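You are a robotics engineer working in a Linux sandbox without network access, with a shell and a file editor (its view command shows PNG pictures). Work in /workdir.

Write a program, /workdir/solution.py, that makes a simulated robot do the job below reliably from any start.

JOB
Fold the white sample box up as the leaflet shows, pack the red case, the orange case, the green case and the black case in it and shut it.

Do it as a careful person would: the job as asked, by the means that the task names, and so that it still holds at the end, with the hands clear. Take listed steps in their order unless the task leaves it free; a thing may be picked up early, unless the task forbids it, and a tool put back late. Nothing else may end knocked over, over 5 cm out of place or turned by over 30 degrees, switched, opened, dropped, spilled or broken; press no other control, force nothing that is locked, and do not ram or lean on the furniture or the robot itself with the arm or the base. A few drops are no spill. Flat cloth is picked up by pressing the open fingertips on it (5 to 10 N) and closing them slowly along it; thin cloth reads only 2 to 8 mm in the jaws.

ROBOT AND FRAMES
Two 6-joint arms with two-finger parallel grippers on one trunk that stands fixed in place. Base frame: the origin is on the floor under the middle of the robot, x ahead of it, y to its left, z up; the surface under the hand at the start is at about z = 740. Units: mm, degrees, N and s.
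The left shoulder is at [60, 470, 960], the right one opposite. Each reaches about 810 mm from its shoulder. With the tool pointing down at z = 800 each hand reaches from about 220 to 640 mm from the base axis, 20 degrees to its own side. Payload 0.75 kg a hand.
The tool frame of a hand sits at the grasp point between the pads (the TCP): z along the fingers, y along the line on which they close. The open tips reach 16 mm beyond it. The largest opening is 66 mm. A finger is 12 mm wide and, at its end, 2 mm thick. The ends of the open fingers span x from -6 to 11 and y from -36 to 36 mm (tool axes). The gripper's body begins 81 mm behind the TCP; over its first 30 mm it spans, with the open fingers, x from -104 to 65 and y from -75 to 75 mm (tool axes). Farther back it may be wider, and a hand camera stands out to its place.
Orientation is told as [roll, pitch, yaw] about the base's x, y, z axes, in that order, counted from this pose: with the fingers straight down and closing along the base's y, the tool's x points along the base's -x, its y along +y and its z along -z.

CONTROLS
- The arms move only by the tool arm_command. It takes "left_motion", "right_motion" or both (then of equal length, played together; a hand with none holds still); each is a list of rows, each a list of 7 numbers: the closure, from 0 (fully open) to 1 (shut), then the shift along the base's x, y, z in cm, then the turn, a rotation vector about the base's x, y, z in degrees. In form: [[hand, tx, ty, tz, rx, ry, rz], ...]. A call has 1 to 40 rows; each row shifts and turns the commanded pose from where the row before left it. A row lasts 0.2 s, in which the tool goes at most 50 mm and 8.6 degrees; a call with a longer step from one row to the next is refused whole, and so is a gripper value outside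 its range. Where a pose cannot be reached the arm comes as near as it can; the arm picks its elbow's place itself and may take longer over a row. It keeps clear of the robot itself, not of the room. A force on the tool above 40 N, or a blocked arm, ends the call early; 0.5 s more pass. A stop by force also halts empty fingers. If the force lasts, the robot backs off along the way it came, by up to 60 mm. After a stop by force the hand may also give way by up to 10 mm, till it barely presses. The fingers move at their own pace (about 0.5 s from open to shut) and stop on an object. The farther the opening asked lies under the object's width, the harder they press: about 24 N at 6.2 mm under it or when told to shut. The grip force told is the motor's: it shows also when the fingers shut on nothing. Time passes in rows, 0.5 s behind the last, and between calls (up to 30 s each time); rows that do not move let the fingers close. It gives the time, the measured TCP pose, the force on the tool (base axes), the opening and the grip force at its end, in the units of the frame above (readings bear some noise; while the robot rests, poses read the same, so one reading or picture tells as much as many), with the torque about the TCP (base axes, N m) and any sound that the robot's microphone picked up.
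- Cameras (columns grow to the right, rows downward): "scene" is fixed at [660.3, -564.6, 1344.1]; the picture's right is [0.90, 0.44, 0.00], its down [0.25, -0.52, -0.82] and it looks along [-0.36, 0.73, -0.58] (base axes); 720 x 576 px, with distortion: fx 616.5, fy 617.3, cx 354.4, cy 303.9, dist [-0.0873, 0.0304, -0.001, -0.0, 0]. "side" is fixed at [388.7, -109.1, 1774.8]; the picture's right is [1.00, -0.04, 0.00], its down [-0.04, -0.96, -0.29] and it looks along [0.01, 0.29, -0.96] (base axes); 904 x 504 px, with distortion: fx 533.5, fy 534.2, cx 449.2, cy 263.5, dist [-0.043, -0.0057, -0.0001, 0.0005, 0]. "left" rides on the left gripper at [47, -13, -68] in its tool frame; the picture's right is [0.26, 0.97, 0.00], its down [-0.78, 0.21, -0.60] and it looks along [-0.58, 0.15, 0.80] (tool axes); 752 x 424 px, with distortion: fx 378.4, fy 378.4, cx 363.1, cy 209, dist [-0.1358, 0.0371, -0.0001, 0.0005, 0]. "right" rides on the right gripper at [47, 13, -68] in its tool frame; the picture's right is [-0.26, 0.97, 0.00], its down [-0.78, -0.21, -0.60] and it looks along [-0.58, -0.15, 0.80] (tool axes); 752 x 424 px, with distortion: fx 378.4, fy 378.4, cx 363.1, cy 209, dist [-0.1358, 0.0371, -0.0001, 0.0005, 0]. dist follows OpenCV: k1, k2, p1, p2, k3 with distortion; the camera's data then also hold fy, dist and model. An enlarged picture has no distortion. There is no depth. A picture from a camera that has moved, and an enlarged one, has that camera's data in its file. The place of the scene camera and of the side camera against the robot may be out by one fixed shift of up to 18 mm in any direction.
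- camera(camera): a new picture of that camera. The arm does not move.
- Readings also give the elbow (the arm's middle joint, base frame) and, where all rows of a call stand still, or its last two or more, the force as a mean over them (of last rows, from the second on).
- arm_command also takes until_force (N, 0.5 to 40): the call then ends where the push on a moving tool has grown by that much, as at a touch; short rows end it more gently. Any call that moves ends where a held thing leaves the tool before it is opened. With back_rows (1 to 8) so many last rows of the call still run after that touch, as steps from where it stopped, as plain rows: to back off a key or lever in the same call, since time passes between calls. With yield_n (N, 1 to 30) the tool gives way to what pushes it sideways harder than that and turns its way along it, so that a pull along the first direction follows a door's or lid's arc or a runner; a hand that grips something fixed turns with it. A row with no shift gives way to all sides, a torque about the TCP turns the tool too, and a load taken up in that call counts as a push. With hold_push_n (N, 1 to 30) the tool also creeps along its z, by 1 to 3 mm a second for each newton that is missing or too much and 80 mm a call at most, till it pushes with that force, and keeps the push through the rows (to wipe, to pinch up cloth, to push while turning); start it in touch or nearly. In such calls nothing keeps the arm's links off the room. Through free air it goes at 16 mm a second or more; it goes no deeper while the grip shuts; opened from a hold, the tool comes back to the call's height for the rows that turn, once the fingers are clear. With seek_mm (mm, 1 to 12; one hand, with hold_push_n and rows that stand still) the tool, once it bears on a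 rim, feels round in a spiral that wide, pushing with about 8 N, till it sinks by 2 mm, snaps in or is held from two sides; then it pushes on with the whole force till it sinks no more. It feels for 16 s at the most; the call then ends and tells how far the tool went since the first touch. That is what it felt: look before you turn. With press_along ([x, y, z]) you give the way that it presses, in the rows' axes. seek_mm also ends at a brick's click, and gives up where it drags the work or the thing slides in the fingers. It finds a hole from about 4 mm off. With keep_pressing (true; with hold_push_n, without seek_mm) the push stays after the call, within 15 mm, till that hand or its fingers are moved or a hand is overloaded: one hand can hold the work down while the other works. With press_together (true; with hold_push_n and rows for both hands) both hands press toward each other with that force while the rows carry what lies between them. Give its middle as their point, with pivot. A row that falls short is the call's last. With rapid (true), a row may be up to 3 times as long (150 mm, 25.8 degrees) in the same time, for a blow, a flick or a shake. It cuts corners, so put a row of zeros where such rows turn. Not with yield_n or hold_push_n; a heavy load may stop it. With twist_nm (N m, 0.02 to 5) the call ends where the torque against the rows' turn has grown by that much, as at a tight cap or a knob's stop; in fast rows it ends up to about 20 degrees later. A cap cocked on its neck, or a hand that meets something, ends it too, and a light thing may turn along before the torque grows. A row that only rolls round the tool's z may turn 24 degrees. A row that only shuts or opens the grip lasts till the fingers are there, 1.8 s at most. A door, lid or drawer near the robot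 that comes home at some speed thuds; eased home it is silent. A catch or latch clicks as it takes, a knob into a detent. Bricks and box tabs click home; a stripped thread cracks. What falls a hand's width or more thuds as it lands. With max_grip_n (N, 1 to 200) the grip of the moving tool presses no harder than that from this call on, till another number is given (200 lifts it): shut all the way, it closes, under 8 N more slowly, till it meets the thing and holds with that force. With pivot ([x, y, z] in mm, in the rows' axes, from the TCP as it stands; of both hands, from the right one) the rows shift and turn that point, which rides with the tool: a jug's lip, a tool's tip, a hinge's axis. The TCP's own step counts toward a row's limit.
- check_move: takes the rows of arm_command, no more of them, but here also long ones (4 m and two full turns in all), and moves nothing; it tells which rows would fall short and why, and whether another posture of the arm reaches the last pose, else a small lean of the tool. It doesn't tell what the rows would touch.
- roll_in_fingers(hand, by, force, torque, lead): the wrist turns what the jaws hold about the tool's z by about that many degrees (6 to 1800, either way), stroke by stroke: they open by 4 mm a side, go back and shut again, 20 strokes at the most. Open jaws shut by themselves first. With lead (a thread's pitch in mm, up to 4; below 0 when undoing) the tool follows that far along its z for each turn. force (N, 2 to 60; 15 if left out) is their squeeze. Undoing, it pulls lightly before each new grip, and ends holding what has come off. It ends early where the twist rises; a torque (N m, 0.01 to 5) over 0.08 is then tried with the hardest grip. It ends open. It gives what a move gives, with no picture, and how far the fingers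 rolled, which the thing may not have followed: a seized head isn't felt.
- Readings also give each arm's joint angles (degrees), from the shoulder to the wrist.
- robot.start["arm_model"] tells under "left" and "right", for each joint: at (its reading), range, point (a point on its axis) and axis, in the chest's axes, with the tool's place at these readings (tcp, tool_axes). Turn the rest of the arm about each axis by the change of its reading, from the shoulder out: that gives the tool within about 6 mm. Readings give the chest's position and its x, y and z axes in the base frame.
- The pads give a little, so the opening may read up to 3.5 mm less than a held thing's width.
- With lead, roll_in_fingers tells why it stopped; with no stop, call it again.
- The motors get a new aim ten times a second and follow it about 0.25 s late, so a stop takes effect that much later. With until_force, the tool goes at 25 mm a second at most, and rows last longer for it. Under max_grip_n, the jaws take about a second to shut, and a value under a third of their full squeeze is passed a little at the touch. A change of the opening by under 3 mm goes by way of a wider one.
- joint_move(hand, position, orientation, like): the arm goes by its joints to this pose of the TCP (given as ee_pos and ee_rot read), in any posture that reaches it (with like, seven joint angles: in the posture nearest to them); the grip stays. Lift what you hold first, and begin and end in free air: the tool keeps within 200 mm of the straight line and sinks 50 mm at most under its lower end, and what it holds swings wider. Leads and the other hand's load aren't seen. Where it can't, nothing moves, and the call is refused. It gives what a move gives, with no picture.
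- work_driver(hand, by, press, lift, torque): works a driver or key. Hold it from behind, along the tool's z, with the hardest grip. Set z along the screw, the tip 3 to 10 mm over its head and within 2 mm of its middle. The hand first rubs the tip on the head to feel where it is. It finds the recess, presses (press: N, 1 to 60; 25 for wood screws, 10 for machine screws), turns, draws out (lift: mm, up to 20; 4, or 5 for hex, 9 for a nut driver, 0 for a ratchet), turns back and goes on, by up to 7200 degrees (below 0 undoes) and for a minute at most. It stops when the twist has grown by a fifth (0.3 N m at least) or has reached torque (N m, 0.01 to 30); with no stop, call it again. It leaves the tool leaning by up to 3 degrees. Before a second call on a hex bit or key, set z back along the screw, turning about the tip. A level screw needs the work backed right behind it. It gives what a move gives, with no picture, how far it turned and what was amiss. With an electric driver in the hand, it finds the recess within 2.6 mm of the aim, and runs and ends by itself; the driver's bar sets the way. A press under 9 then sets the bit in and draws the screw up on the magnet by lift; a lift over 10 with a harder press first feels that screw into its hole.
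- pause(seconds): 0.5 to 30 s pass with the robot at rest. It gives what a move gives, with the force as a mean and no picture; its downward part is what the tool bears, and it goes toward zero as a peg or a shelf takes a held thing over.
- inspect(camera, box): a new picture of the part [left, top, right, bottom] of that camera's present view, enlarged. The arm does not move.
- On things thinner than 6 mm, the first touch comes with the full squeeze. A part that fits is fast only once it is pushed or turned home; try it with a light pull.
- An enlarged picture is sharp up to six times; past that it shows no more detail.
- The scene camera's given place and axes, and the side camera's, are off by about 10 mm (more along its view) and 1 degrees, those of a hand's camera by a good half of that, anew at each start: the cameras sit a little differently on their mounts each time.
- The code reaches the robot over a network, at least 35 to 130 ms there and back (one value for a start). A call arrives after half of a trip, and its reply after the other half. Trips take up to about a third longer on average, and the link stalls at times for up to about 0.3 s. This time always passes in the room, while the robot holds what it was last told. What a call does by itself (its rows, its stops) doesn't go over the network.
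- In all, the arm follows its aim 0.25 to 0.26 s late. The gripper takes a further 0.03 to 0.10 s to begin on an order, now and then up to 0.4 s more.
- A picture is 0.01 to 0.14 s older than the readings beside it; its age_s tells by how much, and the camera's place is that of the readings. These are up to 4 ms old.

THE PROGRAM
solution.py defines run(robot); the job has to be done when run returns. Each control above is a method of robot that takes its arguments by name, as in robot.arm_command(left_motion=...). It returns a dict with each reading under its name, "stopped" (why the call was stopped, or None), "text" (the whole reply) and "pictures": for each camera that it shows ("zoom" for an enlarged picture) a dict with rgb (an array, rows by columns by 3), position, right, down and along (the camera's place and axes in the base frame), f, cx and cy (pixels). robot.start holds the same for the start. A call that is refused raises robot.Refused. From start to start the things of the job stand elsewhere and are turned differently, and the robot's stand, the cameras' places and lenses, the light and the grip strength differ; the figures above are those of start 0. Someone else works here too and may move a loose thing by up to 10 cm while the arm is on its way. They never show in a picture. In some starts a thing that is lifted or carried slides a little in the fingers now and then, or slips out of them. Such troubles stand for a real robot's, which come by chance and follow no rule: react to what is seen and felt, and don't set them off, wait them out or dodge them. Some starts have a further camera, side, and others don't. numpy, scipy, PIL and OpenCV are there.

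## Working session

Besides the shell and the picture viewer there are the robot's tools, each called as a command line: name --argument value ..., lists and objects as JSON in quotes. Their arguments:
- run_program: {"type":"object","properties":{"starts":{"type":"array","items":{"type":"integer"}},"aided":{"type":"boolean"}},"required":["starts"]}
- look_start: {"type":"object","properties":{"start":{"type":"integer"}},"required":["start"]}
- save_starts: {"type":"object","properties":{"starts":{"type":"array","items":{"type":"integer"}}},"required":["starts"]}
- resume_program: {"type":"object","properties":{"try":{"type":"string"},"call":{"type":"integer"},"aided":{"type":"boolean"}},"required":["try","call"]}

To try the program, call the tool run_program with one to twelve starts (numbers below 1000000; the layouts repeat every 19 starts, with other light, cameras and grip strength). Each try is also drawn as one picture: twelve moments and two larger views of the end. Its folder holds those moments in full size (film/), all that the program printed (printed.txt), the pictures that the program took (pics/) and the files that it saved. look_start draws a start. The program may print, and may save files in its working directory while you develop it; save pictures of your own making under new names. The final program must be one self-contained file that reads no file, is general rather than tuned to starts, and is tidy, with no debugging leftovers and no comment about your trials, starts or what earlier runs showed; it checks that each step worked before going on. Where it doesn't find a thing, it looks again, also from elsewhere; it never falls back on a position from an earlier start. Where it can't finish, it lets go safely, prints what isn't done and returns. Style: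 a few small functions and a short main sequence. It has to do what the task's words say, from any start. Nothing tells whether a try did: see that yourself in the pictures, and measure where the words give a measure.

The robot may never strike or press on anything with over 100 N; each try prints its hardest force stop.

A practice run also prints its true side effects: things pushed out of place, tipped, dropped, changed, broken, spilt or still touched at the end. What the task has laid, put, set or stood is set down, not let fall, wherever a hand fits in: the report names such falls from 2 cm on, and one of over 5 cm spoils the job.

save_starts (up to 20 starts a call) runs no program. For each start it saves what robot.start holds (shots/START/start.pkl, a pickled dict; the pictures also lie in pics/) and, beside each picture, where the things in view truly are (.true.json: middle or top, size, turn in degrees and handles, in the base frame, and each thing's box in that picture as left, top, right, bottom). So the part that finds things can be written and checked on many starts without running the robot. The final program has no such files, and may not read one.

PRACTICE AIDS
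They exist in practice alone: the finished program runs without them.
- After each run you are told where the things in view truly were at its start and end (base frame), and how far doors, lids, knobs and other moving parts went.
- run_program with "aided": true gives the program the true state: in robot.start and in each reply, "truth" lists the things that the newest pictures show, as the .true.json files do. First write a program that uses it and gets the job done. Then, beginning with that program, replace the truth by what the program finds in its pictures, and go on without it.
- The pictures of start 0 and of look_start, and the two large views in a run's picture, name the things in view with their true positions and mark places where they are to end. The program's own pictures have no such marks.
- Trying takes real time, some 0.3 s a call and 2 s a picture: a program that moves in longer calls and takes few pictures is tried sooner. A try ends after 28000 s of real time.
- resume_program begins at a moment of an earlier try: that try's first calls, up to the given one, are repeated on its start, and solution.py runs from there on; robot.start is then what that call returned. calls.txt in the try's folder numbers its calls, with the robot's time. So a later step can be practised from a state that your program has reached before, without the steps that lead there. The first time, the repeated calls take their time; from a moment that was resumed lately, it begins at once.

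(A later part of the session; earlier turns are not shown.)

View /workdir/v/m.png

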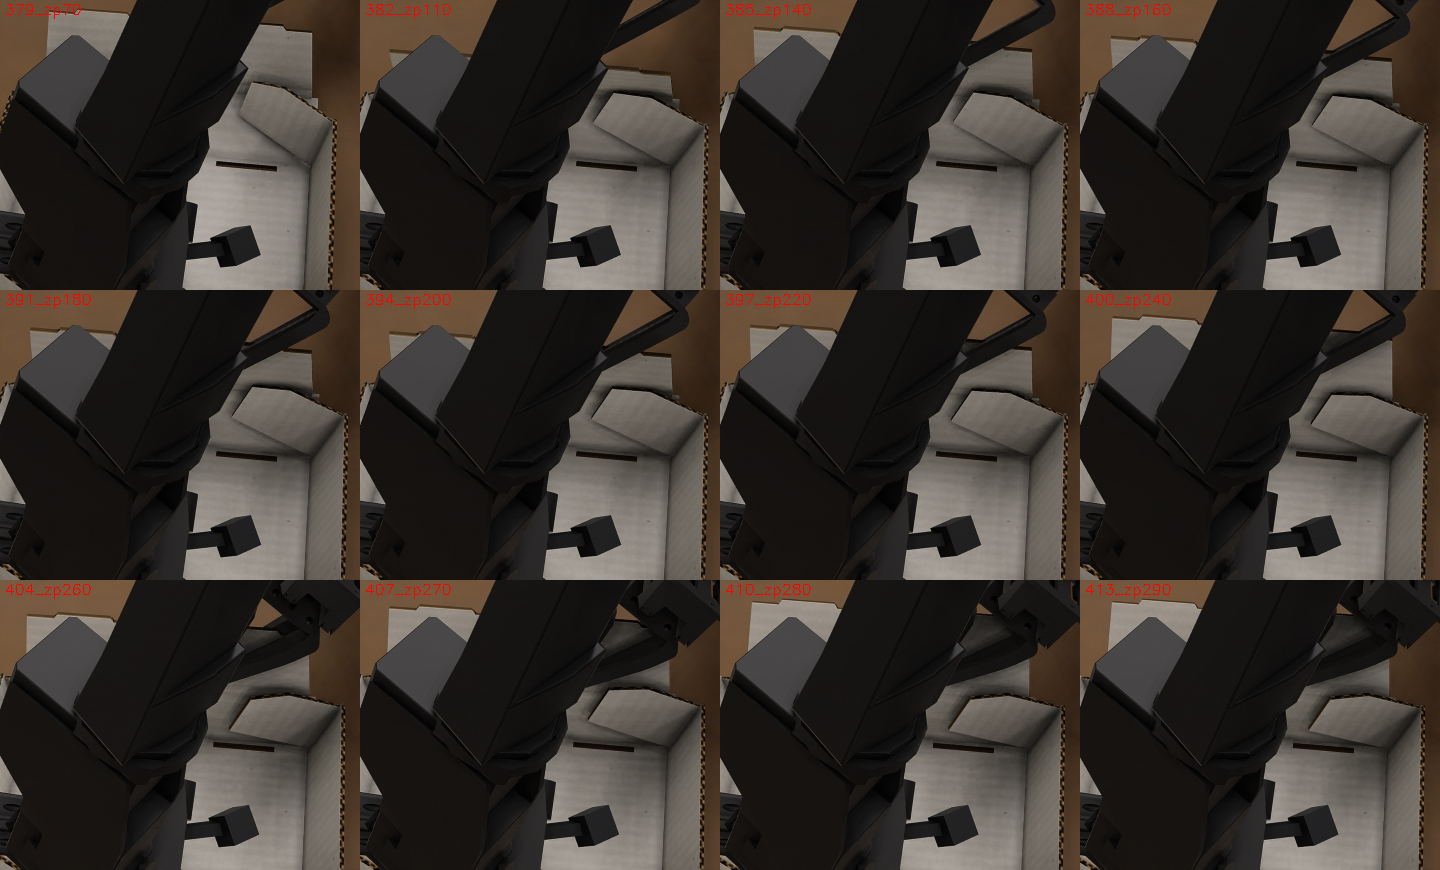

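View /workdir/v/m2.png

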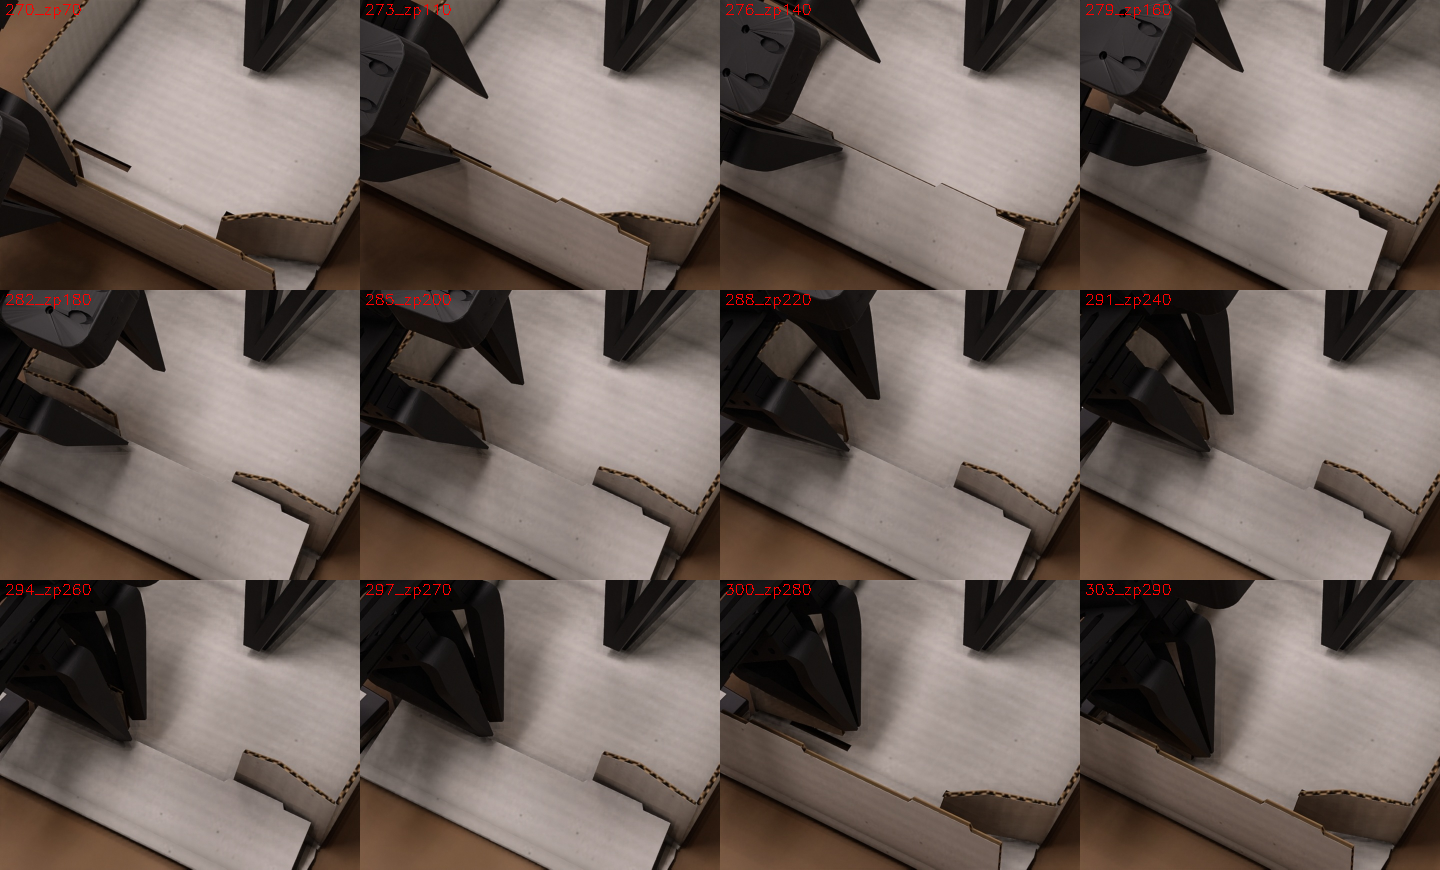

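```bash
cd /workdir; diff src_bak3/e_fold.py src/e_fold.py | grep '^<' | head -120; echo ......; diff src_bak3/f_steps.py src/f_steps.py | grep '^<' | head -120
```

```text
< def stroke(arm, place, stance, length, rest, goal, hold=0, strip=None, overhang=0.):
<     """One finger holds the card down inside a crease (within a strip beside it, if one is given) while the other
<     takes the flap by its edge and folds it over."""
<     flat, reach = rest < 8, length * cos(rest) + HALF * sin(rest)
<     wanted = strip[1] if strip else min(OPEN - 5 - reach - overhang / 2, length - 3)
<     width = stroke_steps(length, rest, wanted, goal)[0][2]
<     first, start = np.interp(rest, [2, 6, 15], [-170 / width, -120 / width, -.5]), min(width + 10 + overhang, OPEN)
<     push, wide, inside = np.interp(rest, [8, 20, 40], [22, 18, 15]), 5. * (not flat) + overhang, wanted
< 
<     def rebase(most):
<         return place @ frame(origin=Z * np.clip(inner_finger(arm, place)[2] - HALF, -most, most))
< 
<     perform(arm, [(0, [at(first, OPEN, z=65, force=0, out=wide)]),
<                   (100, [at(first, OPEN, z=28, force=0, out=wide), at(first, start, z=9, force=0)])])
<     arm.settle(at(first, start, z=9)[0], 1.2 if strip else 3., 2 if strip else 1)
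<     for attempt in range(4):
<         perform(arm, [(50, [at(first, start, z=1, force=0), at(first, start, force=15)])])
<         log('  land', inner_finger(arm, place), 'in %.1f' % inside, arm.force.round())  #D
<         place = rebase(3)
<         if rest >= 42:
<             break
<         held = inner_finger(arm, place)[1]
<         inside -= np.clip(width - arm.width + .5, -3 - 3 * bool(strip), 6)
<         place = place @ frame(origin=Y * (held + inside))
<         log('  held %.1f inside %.1f w %.1f sq %.0f' % (held, inside, arm.width, arm.squeeze))  #D
<         if not strip or strip[0] < inside < strip[1]:
<             break
<         perform(arm, [(90, [at(first, start, force=4), at(first, start, z=8, force=0)])])
<         inside = wanted - 1
<         perform(arm, [(60, [at(first, start, z=8, force=0)])])
<         if attempt == 3:
<             return arm.retreat()
< def roll_path(place, stance, front, rim, inner):
<     """The inner finger turns the inner wall over the ears and down while the outer one backs the front wall."""
<     def at(slope, lift=0., push=0., load=0.):
<         def ray(angle, length):
<             return length * np.array([cos(angle), sin(angle)])
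<         wall = np.interp(slope, [first, max(first + 1, 175), 230], [front, 93, 90])
<         top = np.interp(slope, [205, 270], [rim, max(rim, 70)])
<         tip = ray(wall, 43.1) + ray(wall + top, 6.7) + ray(slope, 29) + ray(slope - 90, HALF)
<         outside = max(ray(wall, 43.1)[0], (ray(wall, 43.1) + ray(wall + top, 6.7))[0]) + HALF
<         width = outside - tip[0] + np.interp(slope, [190, 215], [9, 0])
<         return jaws(place, stance, INNER, tip[0] + 2 * (slope < 175), tip[1] + lift, 0, width, push, max(width - load, 0))
<     return [at(first, 25), at(first, 7)] + [at(slope) for slope in np.linspace(first, 270, 12)] + \
<         [at(270, load=10), at(270, -5, push=12, load=10)]
......
<     'side': (42.8, 78, 146), 'inner': (40.4, 80, 154), 'front': (50.8, 48, 103), 'wing': (34.6, 85, 160), 'flap': (35.5, 91, 168)}
< RIM_STRIP = (.6, 4.4)                       # where a finger must stand so that only the inner wall's crease bends
<     box = world.box()
<     blank, away = outline(apply(np.linalg.inv(box), world.corners())), np.sign(box[0, 0])
< 
<         cases = [apply(np.linalg.inv(pose), case[:3, 3]) for case in world.cases.values()]
<         crowding = sum(max(depth_in(blank, case) + 42, 65 - np.linalg.norm(case[:2] - FINGER_PLACES, axis=1).min(), 0) for case in cases)
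<         return max(across * away, .3 * abs(across)) + .2 * abs(along) + 1.5 * crowding + 3 * max(380 - pose[0, 3], 0) + \
<             1.5 * max(np.linalg.norm((pose[:3, 3] - arm.shoulder)[:2]) - 415, 0)
< def bring(world, arm, goal, spin=12):
<     for within in (28, 36, 44):
<         if np.linalg.norm(gap(box, end)[:2]) < within and abs(gap(box, end)[5]) < spin * within / 28:
<     place = hinge(panel_frames(box, np.zeros(len(NAMES) - 1)), name)
<     return max(min(map(arm.slack, rolling(place, stance))) for stance in (1, -1))
<         rest = world.angle(name)
<         if rest > wanted - 2 * max(count - 5 - 2 * (name == 'inner'), 0):
<         if name == 'front':
<             overhang = max(43.5 * cos(rest + world.angle('rim') + world.angle('inner')), 0)
<             attempt(stroke, arm, place, stance, length, max(rest, 8.1), peak, 12, None, overhang)
<             world.doubt(5, 'rim', 'inner')
<         elif rest > 58 and peak > 146:
<             attempt(stroke, arm, place, stance, length, rest, 146, 10 * (peak <= 146), RIM_STRIP if name == 'inner' and rest < 24 else None)
<         if name == 'inner':
<             world.doubt(6, 'rim')
< def roll(arm, place, angles):
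<     stance = handiest(arm, lambda stance: [jaws(place, stance, MIDDLE, 0, 40, 0, 30)[0]])
<     path = roll_path(place, stance, *angles)
<     perform(arm, [(0, path[:1]), (100, path[1:2])])
<     arm.settle(path[1][0], 1.5, 2)
<     for i, j in ((2, 5), (5, 7), (7, 9), (9, 11), (11, 14), (14, 15), (15, 16)):
<         perform(arm, [(30, path[i:j])])
<         SNAP(arm, 'p%d' % j)  #D
< def lock_front(world, arm):
<     sprung = [{'front': front, 'rim': rim, 'inner': 83} for rim in (0, 20, 40) for front in range(30, 80, 3)]
<         if world.angle('rim') + world.angle('inner') < 74:
<             fold(world, arm, 'inner')
<         fold(world, arm, 'front')
<         bring_for(world, arm, 'front')
<         attempt(roll, arm, hinge(world.frames(), 'front'), [world.angle(name) for name in ('front', 'rim', 'inner')])
<         world.doubt(8, 'side+', 'side-')
<         world.doubt(12, 'front ear+', 'front ear-')
<     fold(world, arm, 'inner')
< 
< 
```

```bash
cd /workdir; cat src/g_pack.py src/h_lid.py; cat mock.py; cat build.sh
```

```text
# ---------------------------------------------------------------- packing
SLOTS = [(-34, -24), (34, -24), (-34, 32), (34, 32)]        # places of the cases on the box's bottom
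RELEASE = 53.                                               # opening that frees a case and fits between the walls


def hold_on_case(tilt, yaw):
    """Fingertip pose on a case's sides, in the case's frame."""
    ahead = turn(Z * yaw) @ X
    return hand_pose(ahead * 7 * np.tan(np.radians(tilt)) + Z * (3 + 5 * abs(sin(tilt))),
                     ahead * sin(tilt) - Z * cos(tilt), np.cross(Z, ahead))


HOLDS = [hold_on_case(tilt, yaw + skew) for tilt, skew in
         sorted(itertools.product(range(-10, 51, 5), (0, 12, -12, 24, -24)), key=lambda way: abs(way[0]) + 2.5 * abs(way[1]))
         for yaw in (0, 90, 180, 270)]


def obstacles(world, colour):
    """Points on whatever of the box stands up, and on the other cases."""
    square = np.array([(1, 1), (1, -1), (-1, -1), (-1, 1)]) * CASE[0] / 2
    shapes = [(pose, corners) for pose, (*_, corners) in zip(world.frames(), PANELS.values())] + \
        [(shifted(case, Z * CASE[1]), square) for name, case in world.cases.items() if name != colour]
    points = np.concatenate([apply(pose, np.array(points_along([*corners, corners[0]], 7))[:, :3] * [1, 1, 0])
                             for pose, corners in shapes])
    return points[points[:, 2] > TABLE + 9]


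def fits(arm, tip, width, points):
    """Whether the hand reaches this pose from above and keeps off these points."""
    if min(arm.slack(tip), arm.slack(shifted(tip, Z * 60))) < 2:
        return False
    x, y, z = apply(np.linalg.inv(tip), np.concatenate([points, points - Z * 20, points - Z * 40])).T
    outside = [z, x - np.interp(-z, [0, 60, 97], [5, 17, 65]), -x - np.interp(-z, [0, 60, 97], [5, 28, 104]),
               abs(y) - np.interp(-z, [0, 97], [width / 2 + 1, width / 2 + 46])]
    return np.max(outside, 0).min() > 1.5


def relay_spots(world, packer, colour):
    """Clear places on the table from which the packing hand takes a case well, the handiest first."""
    box, case = outline(world.corners()), world.cases[colour][:3, 3]
    others = [pose[:3, 3] for name, pose in world.cases.items() if name != colour]
    spots = [spot for spot in level_grid(WORKSPACE, 180, TABLE, 20.).reshape(-1, 3)
             if spot[0] > 330 and depth_in(world.table, spot) > -10 and depth_in(box, spot) < -45
             and all(np.linalg.norm(spot - other) > 85 for other in others)
             and np.linalg.norm(spot - packer.shoulder) < np.linalg.norm(case - packer.shoulder) - 25]
    carrier = min(world.arms.values(), key=lambda arm: np.linalg.norm(case - arm.shoulder))
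    spots.sort(key=lambda spot: np.linalg.norm([max(np.linalg.norm(spot - arm.shoulder) - 600, 0) for arm in (packer, carrier)]) +
               .1 * np.linalg.norm(spot - case))
    return [frame(turn(Z * heading(spot - packer.shoulder)), spot) for spot in spots]


def plan_carry(world, packer, colour, slot):
    """A hand, its hold on a case and where it sets the case down: in the box, or else nearer to the packing hand."""
    case, points = world.cases[colour], obstacles(world, colour)
    holds = {arm: list(itertools.islice((hold for hold in HOLDS if fits(arm, case @ hold, OPEN, points)), 14))
             for arm in world.arms.values()}
    ways = [(packer, hold, slot) for hold in holds[packer] if -hold[2, 2] > cos(27)]
    ways += [(arm, hold, spot) for spot in relay_spots(world, packer, colour)[:40]
             for arm in sorted(holds, key=lambda arm: np.linalg.norm(case[:3, 3] - arm.shoulder)) for hold in holds[arm][:6]]
    for arm, hold, place in ways:
        targets = [place @ frame(turn(Z * yaw)) for yaw in (0, 90, 180, 270)]
        for target in sorted(targets, key=lambda target: abs(arm.joints_for(target @ hold)[5])):
            if fits(arm, target @ hold, RELEASE, points):
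                return arm, hold, target
    raise Failed(f'no hand can take the {colour} case')


def take(arm, world, colour, hold):
    """Look closely at a case from just short of it and grip it. Tells whether it is held."""
    case, short = world.cases.pop(colour), frame(origin=-Z * 70)
    arm.swing(case @ hold @ short, OPEN)
    found = cases_in(world, world.view(arm.side), case[:3, 3], 90, case[2, 3] + CASE[1])
    seen = next((pose for pose in found.values() if np.linalg.norm((pose - case)[:2, 3]) < 30), found.get(colour))
    log('close look', colour, None if seen is None else gap(case, seen))  #D
    if seen is None:
        return False
    shift, spin = (seen - case)[:3, 3] * [1, 1, 0], wrap(4 * gap(case, seen)[5]) / 4
    case = frame(turn(Z * spin) @ case[:3, :3], case[:3, 3] + shift)
    if np.linalg.norm(shift) > 20 or abs(spin) > 12:
        world.cases[colour] = case
        return False
    arm.go(case @ hold @ frame(origin=-Z * 30), within=2)
    arm.follow([case @ hold], speed=60)
    arm.settle(case @ hold, 2, 1)
    arm.follow([arm.tip], 37)
    log('  grip', arm.width, arm.squeeze)  #D
    return holding(arm)


def holding(arm):
    return 41 < arm.width < 62 and arm.squeeze > 8


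def put(arm, pose):
    """Carry a case low over the walls and set it down. Tells whether it stayed in the hand till then."""
    arm.swing(shifted(pose, Z * 55), clear=TABLE + 66)
    if not holding(arm):
        return False
    arm.follow([shifted(pose, Z * 22)])
    arm.settle(shifted(pose, Z * 22), 1.5, 2)
    arm.follow([shifted(pose, -Z)], speed=50, free=False)
    log('  put', arm.width, arm.squeeze, gap(pose, arm.tip)[:3])  #D
    kept = holding(arm)
    arm.follow([shifted(pose, -Z)], max(RELEASE, arm.width + 6), free=False)
    arm.follow([shifted(pose, Z * 70)], free=False)
    return kept


def in_box(world, case):
    return (abs(apply(np.linalg.inv(world.box()), case[:3, 3])[:2]) < (80, 62)).all()


def note_cases(world, view, *where):
    for colour, case in cases_in(world, view, *where).items():
        world.cases = {name: pose for name, pose in world.cases.items() if np.linalg.norm((pose - case)[:2, 3]) > 35}
        world.cases[colour] = shifted(case, Z * 2 * HALF * in_box(world, case))


def seek(world, packer, colour):
    """Look for a case in the box, and then all over the table."""
    world.other(packer).park()
    world.track(packer)
    world.aim(packer, world.state[:3], 260)
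    note_cases(world, world.view(packer.side), world.state[:3], 240)
    views = outlooks(world)
    while colour not in world.cases:
        view = next(views, None)
        if view is None:
            raise Failed(f'the {colour} case was not found')
        note_cases(world, view)


def pack_case(world, packer, colour):
    for _ in range(9):
        if colour not in world.cases:
            seek(world, packer, colour)
        if in_box(world, world.cases[colour]):
            return
        slots = [world.box() @ frame(origin=(*slot, HALF)) for slot in SLOTS]
        slot = max(slots, key=lambda slot: min(50, *(np.linalg.norm((slot - case)[:2, 3]) for case in world.cases.values())))
        arm, hold, target = plan_carry(world, packer, colour, slot)
        log('carry', colour, arm.side, world.cases[colour][:2, 3], 'tilt %.0f' % np.degrees(np.arccos(-hold[2, 2])), target[:2, 3])  #D
        world.other(arm).park()
        if arm not in world.calibrated:
            world.calibrate(arm)
        if not (attempt(take, arm, world, colour, hold) and attempt(put, arm, target @ hold)):
            arm.retreat()
        elif not in_box(world, target):
            world.cases[colour] = target
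    raise Failed(f'the {colour} case is not packed')


# ---------------------------------------------------------------- the lid
def lid_frame(box, back, lid):
    angles = [{'back': back, 'lid': lid}.get(name, 0) for name in NAMES[1:]]
    return panel_frames(box, angles)[NAMES.index('lid')]


def anchor(arm, box):
    """Hold the box down with the fingertips on the near end of its front wall."""
    near = np.sign(apply(np.linalg.inv(box), arm.shoulder)[0])
    pose = box @ hand_pose((64 * near, -65.7, 48), (-near, 0, -1), Y * -near)
    arm.swing(shifted(pose, Z * 40), 6)
    arm.go(shifted(pose, Z * 9), within=2)
    arm.follow([pose, pose], speed=40, push=[0 * Z, -11 * Z])


def lift_lid(arm, box):
    """Pinch a wing and raise the lid, so that it stays clear of the table."""
    def poses(x, side):
        return [box @ hand_pose(apply(lid_frame(np.eye(4), .75 * angle, .25 * angle), (81.8 * x, 190, 15)),
                                (0, sin(.85 * angle - 33), -cos(.85 * angle - 33)), X * side) for angle in range(0, 61, 10)]

    path = max((poses(x, side) for x in (1, -1) for side in (1, -1)),
               key=lambda path: min(8, *map(arm.slack, path)) - .02 * abs(arm.joints_for(path[0])[5]))
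    arm.swing(shifted(path[0], Z * 45), 24)
    arm.follow(path[:1])
    arm.follow(path[:1], 0)
    arm.follow(path[1:], speed=90, free=False)
    SNAP(arm, 'lift')  #D
    arm.follow(path[-1:], 20, free=False)
    arm.follow([path[-1] @ frame(origin=-Z * 45)], free=False)


def shut_path(arm, box):
    """One finger gets under the raised lid and leads it over and down: the way there, over, and home."""
    near = np.sign(apply(np.linalg.inv(box), arm.shoulder)[0])

    def at(stance, back, lid, reach, lean, off=0., push=0.):
        point = apply(lid_frame(np.eye(4), back, lid), (0, 112.1 + reach, -HALF - off))
        return jaws(box @ frame(origin=X * -15 * near), stance, OUTER, *point[1:], -lean, OPEN, push)

    stance = handiest(arm, lambda stance: [at(stance, 20, 5, 120, 45)[0], at(stance, 90, 90, 95, 30)[0]])
    there = [at(stance, 25, 0, 165, 45, 5), at(stance, 6, 0, 150, 45), at(stance, 8, 0, 112, 45)]
    over = [at(stance, back, lid, reach, 45) for back, lid, reach in
            ((18, 6, 108), (30, 15, 104), (45, 25, 100), (60, 35, 100), (72, 45, 100), (80, 55, 100), (83, 65, 100))]
    home = [at(stance, 82, 75, 100, 40), at(stance, 82, 85, 100, 35), at(stance, 85, 90, 100, 32), at(stance, 90, 90, 100, 30),
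            at(stance, 90, 90, 102, 30, push=12)]
    return there, over, home


def shut(arm, world, helper):
    box = world.box()
    anchor(helper, box)
    SNAP(helper, 'anchor')  #D
    lift_lid(arm, box)
    there, over, home = shut_path(arm, box)
    arm.swing(there[0][0], OPEN, TABLE + 170)
    SNAP(arm, 'there')  #D
    perform(arm, [(90, there[1:] + over[:2])])
    SNAP(arm, 'o2')  #D
    perform(arm, [(90, over[2:5])])
    SNAP(arm, 'o5')  #D
    perform(arm, [(90, over[5:])])
    SNAP(arm, 'o7')  #D
    helper.follow([helper.tip @ frame(origin=-Z * 10), helper.tip @ frame(origin=-Z * 70)], free=False)
    helper.park()
    for k, point in enumerate(home):
        perform(arm, [(40, [point])])
        SNAP(arm, 'h%d' % k)  #D
    arm.robot.pause(seconds=4)
    arm.follow([shifted(arm.tip, Z * 90)], free=False)
    SNAP(arm, 'up')  #D


def close_lid(world, packer):
    closer = world.arms['left' if cos(world.state[5]) > 0 else 'right']
    helper = world.other(closer)
    world.other(packer).park()
    world.station = frame(turn(Z * (90 - 70 * closer.sign)), (490, 40 * closer.sign, TABLE + HALF))
    bring(world, packer, world.station)
    for arm in (helper, closer):
        if arm not in world.calibrated:
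            world.other(arm).park()
            world.calibrate(arm)
    helper.park()
    for name in ('wing+', 'wing-', 'flap'):
        fold(world, closer, name)
    bring(world, closer, world.station)
    shut(closer, world, helper)
    closer.park()
    SNAP(closer, 'end')  #D


def run(robot):
    world = World(robot)
    WORLD(world)  #D
    arm = survey(world)
    fold_tray(world, arm)
    for colour in COLOURS:
        pack_case(world, arm, colour)
    close_lid(world, arm)


"""Kinematic dry run of solution.py, to catch Python errors: python3 mock.py START"""
import sys,os,pickle,copy,numpy as np,cv2
n=int(sys.argv[1]); S=pickle.load(open('/workdir/shots/%d/start.pkl'%n,'rb')); os.makedirs('/tmp/mock%d'%n,exist_ok=True); os.chdir('/tmp/mock%d'%n)
G={}; exec(compile(open('/workdir/solution.py').read(),'solution.py','exec'),G)
import json
class M:
    class Refused(Exception): pass
    def __init__(s):
        s.start=copy.copy(S); s.st={k:v for k,v in S.items() if k!='pictures'}; s.t=0; s.T={}
        s.truth=json.load(open('/workdir/shots/%d/pics/000_scene.true.json'%n))['things']; s.start['truth']=s.truth
        if len(sys.argv)>2:
            d=pickle.load(open('/workdir/runs/'+sys.argv[2],'rb'))
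            for k in('left','right'): s.set(k,d['arms'][k]['aim'])
            s.start.update(s.st)
        for k in('left','right'):
            r,p,y=s.st[k+'_ee_rot']; t=G['turn']; s.T[k]=G['frame'](t(G['Z']*y)@t(G['Y']*p)@t(G['X']*r)@G['DOWN'],s.st[k+'_ee_pos'])
    def set(s,k,T):
        from scipy.spatial.transform import Rotation as R
        s.T[k]=T; s.st[k+'_ee_pos']=list(T[:3,3]); s.st[k+'_ee_rot']=list(R.from_matrix(T[:3,:3]@G['DOWN'].T).as_euler('xyz',degrees=True))
    def rep(s,**k): return dict(s.st,clock=s.t,stopped=None,text='chest axes\n',pictures={},truth=s.truth)|k
    def arm_command(s,**kw):
        for k in('left','right'):
            rows=kw.get(k+'_motion')
            if rows:
                assert 1<=len(rows)<=40; T=s.T[k]
                for r in rows:
                    assert 0<=r[0]<=1 and np.linalg.norm(r[1:4])<=5 and np.linalg.norm(r[4:])<=8.6 and np.isfinite(r).all(),r
                    T=G['advance'](T,np.r_[np.array(r[1:4])*10,r[4:]])
                s.set(k,T); s.st[k+'_gripper_width']=min(66*(1-rows[-1][0])+3,66); s.st[k+'_gripper_force']=10.; m=len(rows)
        s.t+=.2*m+.6; return s.rep()
    def pause(s,seconds): s.t+=seconds; return s.rep()
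    def camera(s,camera): return s.rep(pictures={camera:S['pictures'].get(camera,S['pictures']['scene'])})
    def inspect(s,camera,box): return s.rep(pictures={'zoom':S['pictures']['scene']})
W=G['World']; look0=W.look; cases0=G['cases_in']; cnt={}
def look(s,view,guesses=({},),shift=0,spin=0,widest=14):
    if shift>200: return look0(s,view,guesses,shift,spin,widest)
    g=guesses[0]
    if len(g)==3: g=guesses[-1]; [s.expect(k,90,1) for k in ('side+','side-','front ear+','front ear-')]
    elif g: k=list(g)[0]; a=s.angle(k); g={k:69 if 'ear' in k else min([x for x in (25,37,67,86,95) if x>a]+[95]) if k!='front' else a+25}
    for a,b in g.items(): s.expect(a,b,2)
    return True
W.look=look; W.track=G['_track']; TR={}
def cases(w,view,centre=None,reach=560,top=0):
    if not TR: TR.update(cases0(w,G['View']('scene',S['pictures']['scene']))|cases0(w,G['View']('side',S['pictures']['side'])))
    return dict(TR)
G['cases_in']=cases; put0=G['put']; take0=G['take']; CUR=[]
def take(arm,w,c,hold): CUR[:]=c,hold; return take0(arm,w,c,hold)
def put(arm,pose): TR[CUR[0]]=pose@np.linalg.inv(CUR[1]); return put0(arm,pose)
G['take'],G['put']=take,put; G['holding']=lambda a:True; G['RIM_STRIP']=None; G['snap']=lambda *a:0; G['DEBUG']=lambda *a:0
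G['run'](M()); L=open('log.txt').read().split('\n'); import re; print('\n'.join(l[:300] for l in L if re.search(os.environ.get('G','ERR|FAIL|END|carry'),l)))
cat src/[a-k]_*.py src/dev.py ${1:-exp.py} > solution.py; python3 -c "import ast;ast.parse(open('solution.py').read())"
```

```bash
cd /workdir; grep -l 'fold front ' runs/*/log.txt | tail -20; for s in 1 51; do echo "=== $s"; V=1 python3 lg.py 064_start$s 'station' | cut -c1-420 | head -30; done
```

```text
runs/063_start10/log.txt
runs/063_start15/log.txt
runs/063_start18/log.txt
runs/063_start2/log.txt
=== 1

14/25 station [390. 220.] {'red': array([354.3, -313.6]), 'orange': array([491.3, -340.3]), 'green': array([565.8, -243.3]), 'black': array([300.5, -382.8])}
14/25 bring [3.9 134. 0. 0. 0. 0.]; sc.91 P=401,209,-12; le.81
21/36 fold side+ 0 1; land [-1.7 -20. 1.9] in 18.2 [-1. -2. 21.]; held inside 14.5 w 57.8 sq 14; part 21 [-2.4 -14.7 0.9] w 56.1/56.7 sq 9; part 37 [-2.3 -15. 1.2] w 54.2/55.3 sq 7; part 53 [-3.5 -10.1 1.2] w 46.0/53.2 sq 0; sc.86 s+=19 P=389,214,-10; le.89
33/55 fold side+ 19 1; land [-3.3 -24. 0.9] in 20.1 [0. 3. 23.]; held inside 22.2 w 63.2 sq 9; part 40 [-3.1 -21.9 1.6] w 60.8/59.9 sq 10; part 59 [-3. -21.7 1.6] w 55.8/56.1 sq 2; part 89 [-2.5 -14.2 2.5] w 46.0/47.2 sq 0; sc.85 s+=32 P=375,219,-11; le.89
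44/76 fold side+ 32 1; land [-3.8 -23.8 0.6] in 23.8 [12. -8. 20.]; held inside 20.1 w 57.3 sq 3; part 102 [-3.4 -12.1 2.6] w 34.8/37.7 sq 0; sc.80 be+~11 s+=48 P=370,221,-11; le.87 be+~11
56/95 fold side+ 47 1; land [1. -31.6 0.8] in 30.9 [-1. 1. 19.]; FAIL force r20; sc.82 s+=55 P=356,225,-12; le.94
64/108 bring [32.3 -10.9 0. 0. 0. 0.]; FAIL force r3; sc.88 P=375,222,-11; le.89
72/119 fold side+ 55 1; land [-2.2 -33.7 1.4] in 35.0 [7. -5. 20.]; !! stopped in row 28 (left hand): the held thing left the tool; the commanded pose is now the measured one; part 144 [-1.9 -28.8 5.3] w 11.7/21.0 sq 11; sc.65 s+=82 P=369,224,-11; le.76
82/149 fold side- 0 -1; FAIL force r3; sc.83 P=374,222,-11; le.93
90/158 fold side- 1 -1; land [1.9 -18.3 1.3] in 18.2 [2. -2. 29.]; held inside 16.3 w 59.6 sq 9; part 22 [3.2 -13.3 1.7] w 54.5/58.4 sq 0; sc.85 P=370,222,-11; le.93
98/171 fold side- 0 -1; land [-0.2 -17.8 1.7] in 18.2 [0. 2. 24.]; held inside 13.4 w 56.7 sq 12; part 21 [2.6 -10.6 1.2] w 52.2/55.7 sq 0; sc.85 P=367,224,-12; le.92
107/183 fold side- 1 -1; land [0.8 -17.2 1.3] in 18.2 [0. -3. 21.]; held inside 15.4 w 58.7 sq 13; part 22 [2.8 -12.2 2.] w 53.9/57.5 sq 0; sc.84 P=364,225,-13; le.93
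116/199 fold side- 0 -1; land [1.3 -18.1 0.9] in 18.2 [5. -5. 22.]; held inside 16.6 w 59.9 sq 11; part 22 [2.7 -14.2 1.9] w 55.8/58.7 sq 0; part 38 [2.9 -11.5 2.3] w 49.4/57.0 sq 0; sc.85 P=360,225,-13; le.90
125/214 bring [27.8 -10.6 0. 0. 0. 2.3]; sc.85 P=387,213,-11; le.76
133/223 fold side- 0 -1; land [-0.8 -18.2 1.7] in 18.2 [6. -4. 26.]; held inside 15.1 w 58.4 sq 14; part 22 [1.3 -12.3 1.3] w 53.5/57.3 sq 0; sc.85 P=384,214,-12; le.93
142/236 fold side- 0 -1; land [0.5 -18. 1.5] in 18.2 [3. -1. 24.]; held inside 14.4 w 57.7 sq 11; part 21 [1.8 -12.1 1.5] w 53.7/56.6 sq 0; part 37 [2.2 -9. 1.7] w 47.4/55.2 sq 0; sc.85 P=379,216,-13; le.94
152/251 fold side- 0 -1; land [-0.4 -17.8 1.5] in 18.2 [5. -5. 26.]; held inside 14.7 w 58.0 sq 14; part 21 [2.9 -9.1 1.2] w 53.1/56.9 sq 0; sc.85 P=374,218,-14; le.92
161/265 fold side- 0 -1; land [-0.2 -17.7 1.5] in 18.2 [2. -2. 21.]; held inside 14.2 w 57.5 sq 13; part 21 [3.6 -7.4 1.3] w 52.0/56.4 sq 0; sc.85 P=369,220,-15; le.89
170/278 fold side- 1 -1; land [1.6 -16.7 1.2] in 18.2 [2. 1. 24.]; held inside 14.3 w 57.6 sq 10; part 21 [2.1 -11.7 1.7] w 53.0/56.5 sq 0; sc.85 P=364,221,-15; le.92
179/292 fold side- 1 -1; land [-1.5 -17.1 1.6] in 18.2 [5. -5. 28.]; held inside 12.7 w 56.0 sq 13; part 21 [2. -6.4 1.] w 51.2/55.0 sq 0; sc.85 P=360,224,-15; le.93
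189/311 bring [28.2 -8.9 0. 0. 0. 4.4]; sc.85 P=387,214,-12; le.75
197/320 fold side- 1 -1; land [-0. -18.2 1.6] in 18.2 [4. -3. 28.]; held inside 14.9 w 58.2 sq 11; part 22 [1.3 -12.6 1.3] w 54.2/57.1 sq 0; part 37 [1.9 -9.9 1.7] w 48.0/55.6 sq 0; sc.84 P=381,216,-12; le.94
207/336 ERR File "solution.py", line 1288, in fold_tray fold(world, arm, name) ~~~~^^^^^^^^^^^^^^^^^^ File "solution.py", line 1176, in fold raise Failed(f'the {name} fold does not stay up') <run_path>.Failed: the side- fold does not stay up
=== 51

14/25 station [390. 220.] {'red': array([300.8, -235.4]), 'orange': array([437.3, -376.]), 'green': array([517.1, -243.4]), 'black': array([425.1, -265.8])}
14/25 bring [-47. 160.2 0. 0. 0. 0.]; sc.90 P=389,220,-4; le.82
21/38 fold side+ 0 1; land [1.2 -17.8 2.5] in 18.2 [6. -2. 21.]; held inside 17.1 w 60.4 sq 13; part 22 [0.8 -17.1 1.5] w 58.7/59.1 sq 7; part 39 [0.8 -17.4 1.7] w 55.9/57.4 sq 5; part 55 [0.8 -14.9 1.7] w 47.8/54.8 sq 0; sc.81 s+~17 fe+~-13 s+=23 P=388,226,-3; le.58 s+~18 fe+~-13
32/58 fold side+ 18 1; land [0.4 -21.2 2.2] in 19.9 [-8. 3. 19.]; held inside 17.0 w 58.3 sq 7; part 37 [-0.2 -17.1 1.4] w 57.0/55.8 sq 10; part 53 [-0. -16.9 1.5] w 52.5/53.2 sq 1; part 81 [-1.3 -11.6 1.5] w 44.0/47.2 sq 0; sc.80 fe+~-21 s+=31 P=381,229,-3; le.59 fe+~-20; CHEAT ['front ear+']; le.95
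46/84 fold side+ 30 1; land [-1.1 -23.3 1.9] in 23.0 [2. -2. 22.]; held inside 21.1 w 59.1 sq 8; part 50 [-1.2 -20.8 1.9] w 55.9/54.6 sq 10; part 69 [-1.1 -20.6 1.9] w 50.0/50.0 sq 0; !! stopped in row 10 (left hand): the held thing left the tool; the commanded pose is now the measured one; part 101 [-1.8 -17.2 2.4] w 39.9/39.5 sq 13; sc.80 s+=36 P=360,232,-3; le.90
58/105 fold side+ 35 1; land [4.9 -29.6 1.9] in 25.2 [5. 2. 22.]; held inside 22.2 w 57.9 sq 4; !! stopped in row 28 (left hand): the held thing left the tool; the commanded pose is now the measured one; part 136 [0.8 -24.3 2.1] w 15.7/15.8 sq 0; sc.81 s+=83 P=353,236,-3; le.75
70/137 bring [31.7 -10.2 0. 0. 0. 0.6]; sc.88 P=383,225,-2; le.73
78/147 fold side- 0 -1; land [2. -17.3 2.] in 18.2 [-2. 4. 33.]; held inside 16.2 w 59.5 sq 10; part 22 [1.3 -16.4 2.] w 58.2/58.3 sq 7; part 38 [0.9 -16.2 2.5] w 55.4/56.7 sq 5; !! stopped in row 9 (left hand): the held thing left the tool; the commanded pose is now the measured one; part 54 [1.5 -13.3 2.7] w 45.8/54.3 sq 0; sc.84 s-=24; le.88
90/167 fold side- 23 -1; land [-1.2 -22.2 1.8] in 21.1 [-4. 0. 22.]; held inside 19.3 w 59.3 sq 8; part 43 [-1.6 -19.2 1.8] w 55.1/56.0 sq 1; part 61 [-1.4 -15.9 2.1] w 52.3/52.4 sq 5; part 90 [-2.1 -16.9 2.9] w 43.0/44.5 sq 0; sc.84 s-=31 P=394,226,-2; le.88
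101/187 fold side- 31 -1; land [-2.4 -23.1 1.5] in 23.5 [2. -1. 24.]; held inside 20.8 w 58.3 sq 5; part 102 [-2.9 -18. 3.2] w 36.3/38.4 sq 0; sc.81 s-~82 s-=52 P=393,227,-2; le.43 s-~82; CHEAT ['side-']; le.85
113/209 fold side- 51 -1; land [-3.5 -35.1 1.7] in 33.0 [-4. 3. 20.]; part 144 [-0.2 -35.9 3.1] w 19.3/19.8 sq 0; sc.79 fe-~1 s-=84 fe-=-8 be-=-8 P=395,229,-4; le.77
121/236 ear front ear+; sc.70 s+=80 fe+=53 P=415,262,-26; le.78
128/257 bring [-30. -34.4 0. 0. 0. 23.4]; sc.82 s+=84 P=390,227,-4; le.66
136/270 ear front ear+; sc.76 s+=77 fe+=59 P=389,228,-4; le.74
143/287 ear back ear+; sc.82 be+=61 P=384,228,-6; le.78
150/306 ear back ear-; FAIL force r19; sc.74 be-=13 P=388,200,-18; le.79
158/320 bring [-2.6 26.7 0. 0. 0. 16.]; sc.82 s+=67 be+=58; le.65
166/332 ear back ear-; FAIL force r10; sc.55 s-=81 be-=64 P=381,194,-19; le.78
175/352 bring [4.2 32.9 0. 0. 0. 16.3]; sc.68 be+~57 be+=47 P=388,193,-18; le.61 be+~57
183/363 ear front ear-; sc.61 be+~57 fe-=64 P=383,200,-17; le.65 be+~57
190/380 fold rim 0 -1; land [-0.7 -13.6 1.4] in 13.9 [11. -16. 21.]; held inside 11.4 w 59.0 sq 16; part 20 [-1.4 -11.2 2.2] w 57.3/58.1 sq 11; part 35 [-1.9 -10.8 3.] w 55.3/57.0 sq 4; !! stopped in row 9 (left hand): the held thing left the tool; the commanded pose is now the measured one; part 49 [1.9 -9.8 2.6] w 46.2/55.5 sq 0; sc.69 be+~56 rim=12 P=386,217,-19; le.91 be+~56
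203/407 bring [-0.2 10.4 0. 0. 0. 17.]; sc.21 s+~61 be+~56 s+=36 P=361,264,-12; si.83 s+~62 be+~56; le.73 s+~62 be+~56; CHEAT ['side+']; le.76 s-~109 be+~55
215/424 bring [24.2 -39.2 0. 0. 0. 9.8]; si.85 s-~107 s-=85 P=393,226,1; le.19 s-~107; CHEAT ['side-']; le.91
226/439 fold rim 11 -1; land [0.3 -16.2 1.8] in 14.4 [0. -4. 24.]; held inside 14.6 w 61.5 sq 8; part 28 [-1.1 -14.5 1.9] w 59.2/59.9 sq 2; part 43 [-1.7 -13.7 2.6] w 58.3/58.2 sq 7; part 68 [-3.8 -12.3 3.9] w 49.9/53.9 sq 0; si.90 rim=15 P=395,224,1; le.13; CHEAT []; le.91
240/463 fold rim 15 -1; land [1. -13. 1.7] in 15.1 [-7. 9. 22.]; held inside 12.5 w 58.6 sq 10; part 32 [0.1 -11.9 2.2] w 56.6/56.9 sq 4; part 47 [-2.1 -10.6 2.7] w 53.8/55.2 sq 0; part 71 [-4.9 -8.3 4.2] w 47.1/51.4 sq 0; si.91 P=399,222,1; le.12; CHEAT []; le.92
255/489 fold rim 17 -1; land [-1. -15.5 1.9] in 15.5 [2. 1. 19.]; held inside 13.8 w 59.5 sq 12; part 34 [-2.2 -13.3 2.] w 57.1/57.5 sq 5; part 49 [-3. -11.5 2.8] w 55.4/55.6 sq 5; part 74 [-5. -9.1 4.2] w 47.3/51.1 sq 0; si.91 rim=20 P=399,223,1; le.12; CHEAT []; le.92
269/514 fold rim 20 -1; land [-1.1 -14.8 2.1] in 16.1 [7. -8. 23.]; held inside 12.9 w 57.8 sq 7; part 36 [-2. -12.4 2.] w 56.7/55.8 sq 8; part 52 [-2.8 -12.3 2.9] w 53.9/53.8 sq 6; part 76 [-5.2 -9.3 4.2] w 46.8/49.5 sq 0; si.90 P=400,224,0; le.12; CHEAT []; le.92
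283/539 fold rim 21 -1; land [-0.7 -17.2 2.3] in 16.6 [-1. -0. 20.]; held inside 15.2 w 59.6 sq 10; part 39 [-1.9 -14.9 2.2] w 56.7/57.1 sq 0; part 55 [-2.9 -13.4 2.4] w 54.8/54.6 sq 4; part 81 [-5.5 -10.2 4.5] w 48.4/49.1 sq 0; si.92 rim=29 P=400,233,1; le.07; CHEAT []; le.91
297/562 fold rim 30 -1; land [0.3 -18.1 2.2] in 19.5 [5. -6. 24.]; held inside 15.7 w 57.0 sq 9; part 92 [-4.5 -10.1 4.4] w 41.6/43.6 sq 0; si.89 P=402,246,1; le.07; CHEAT []; le.90
```

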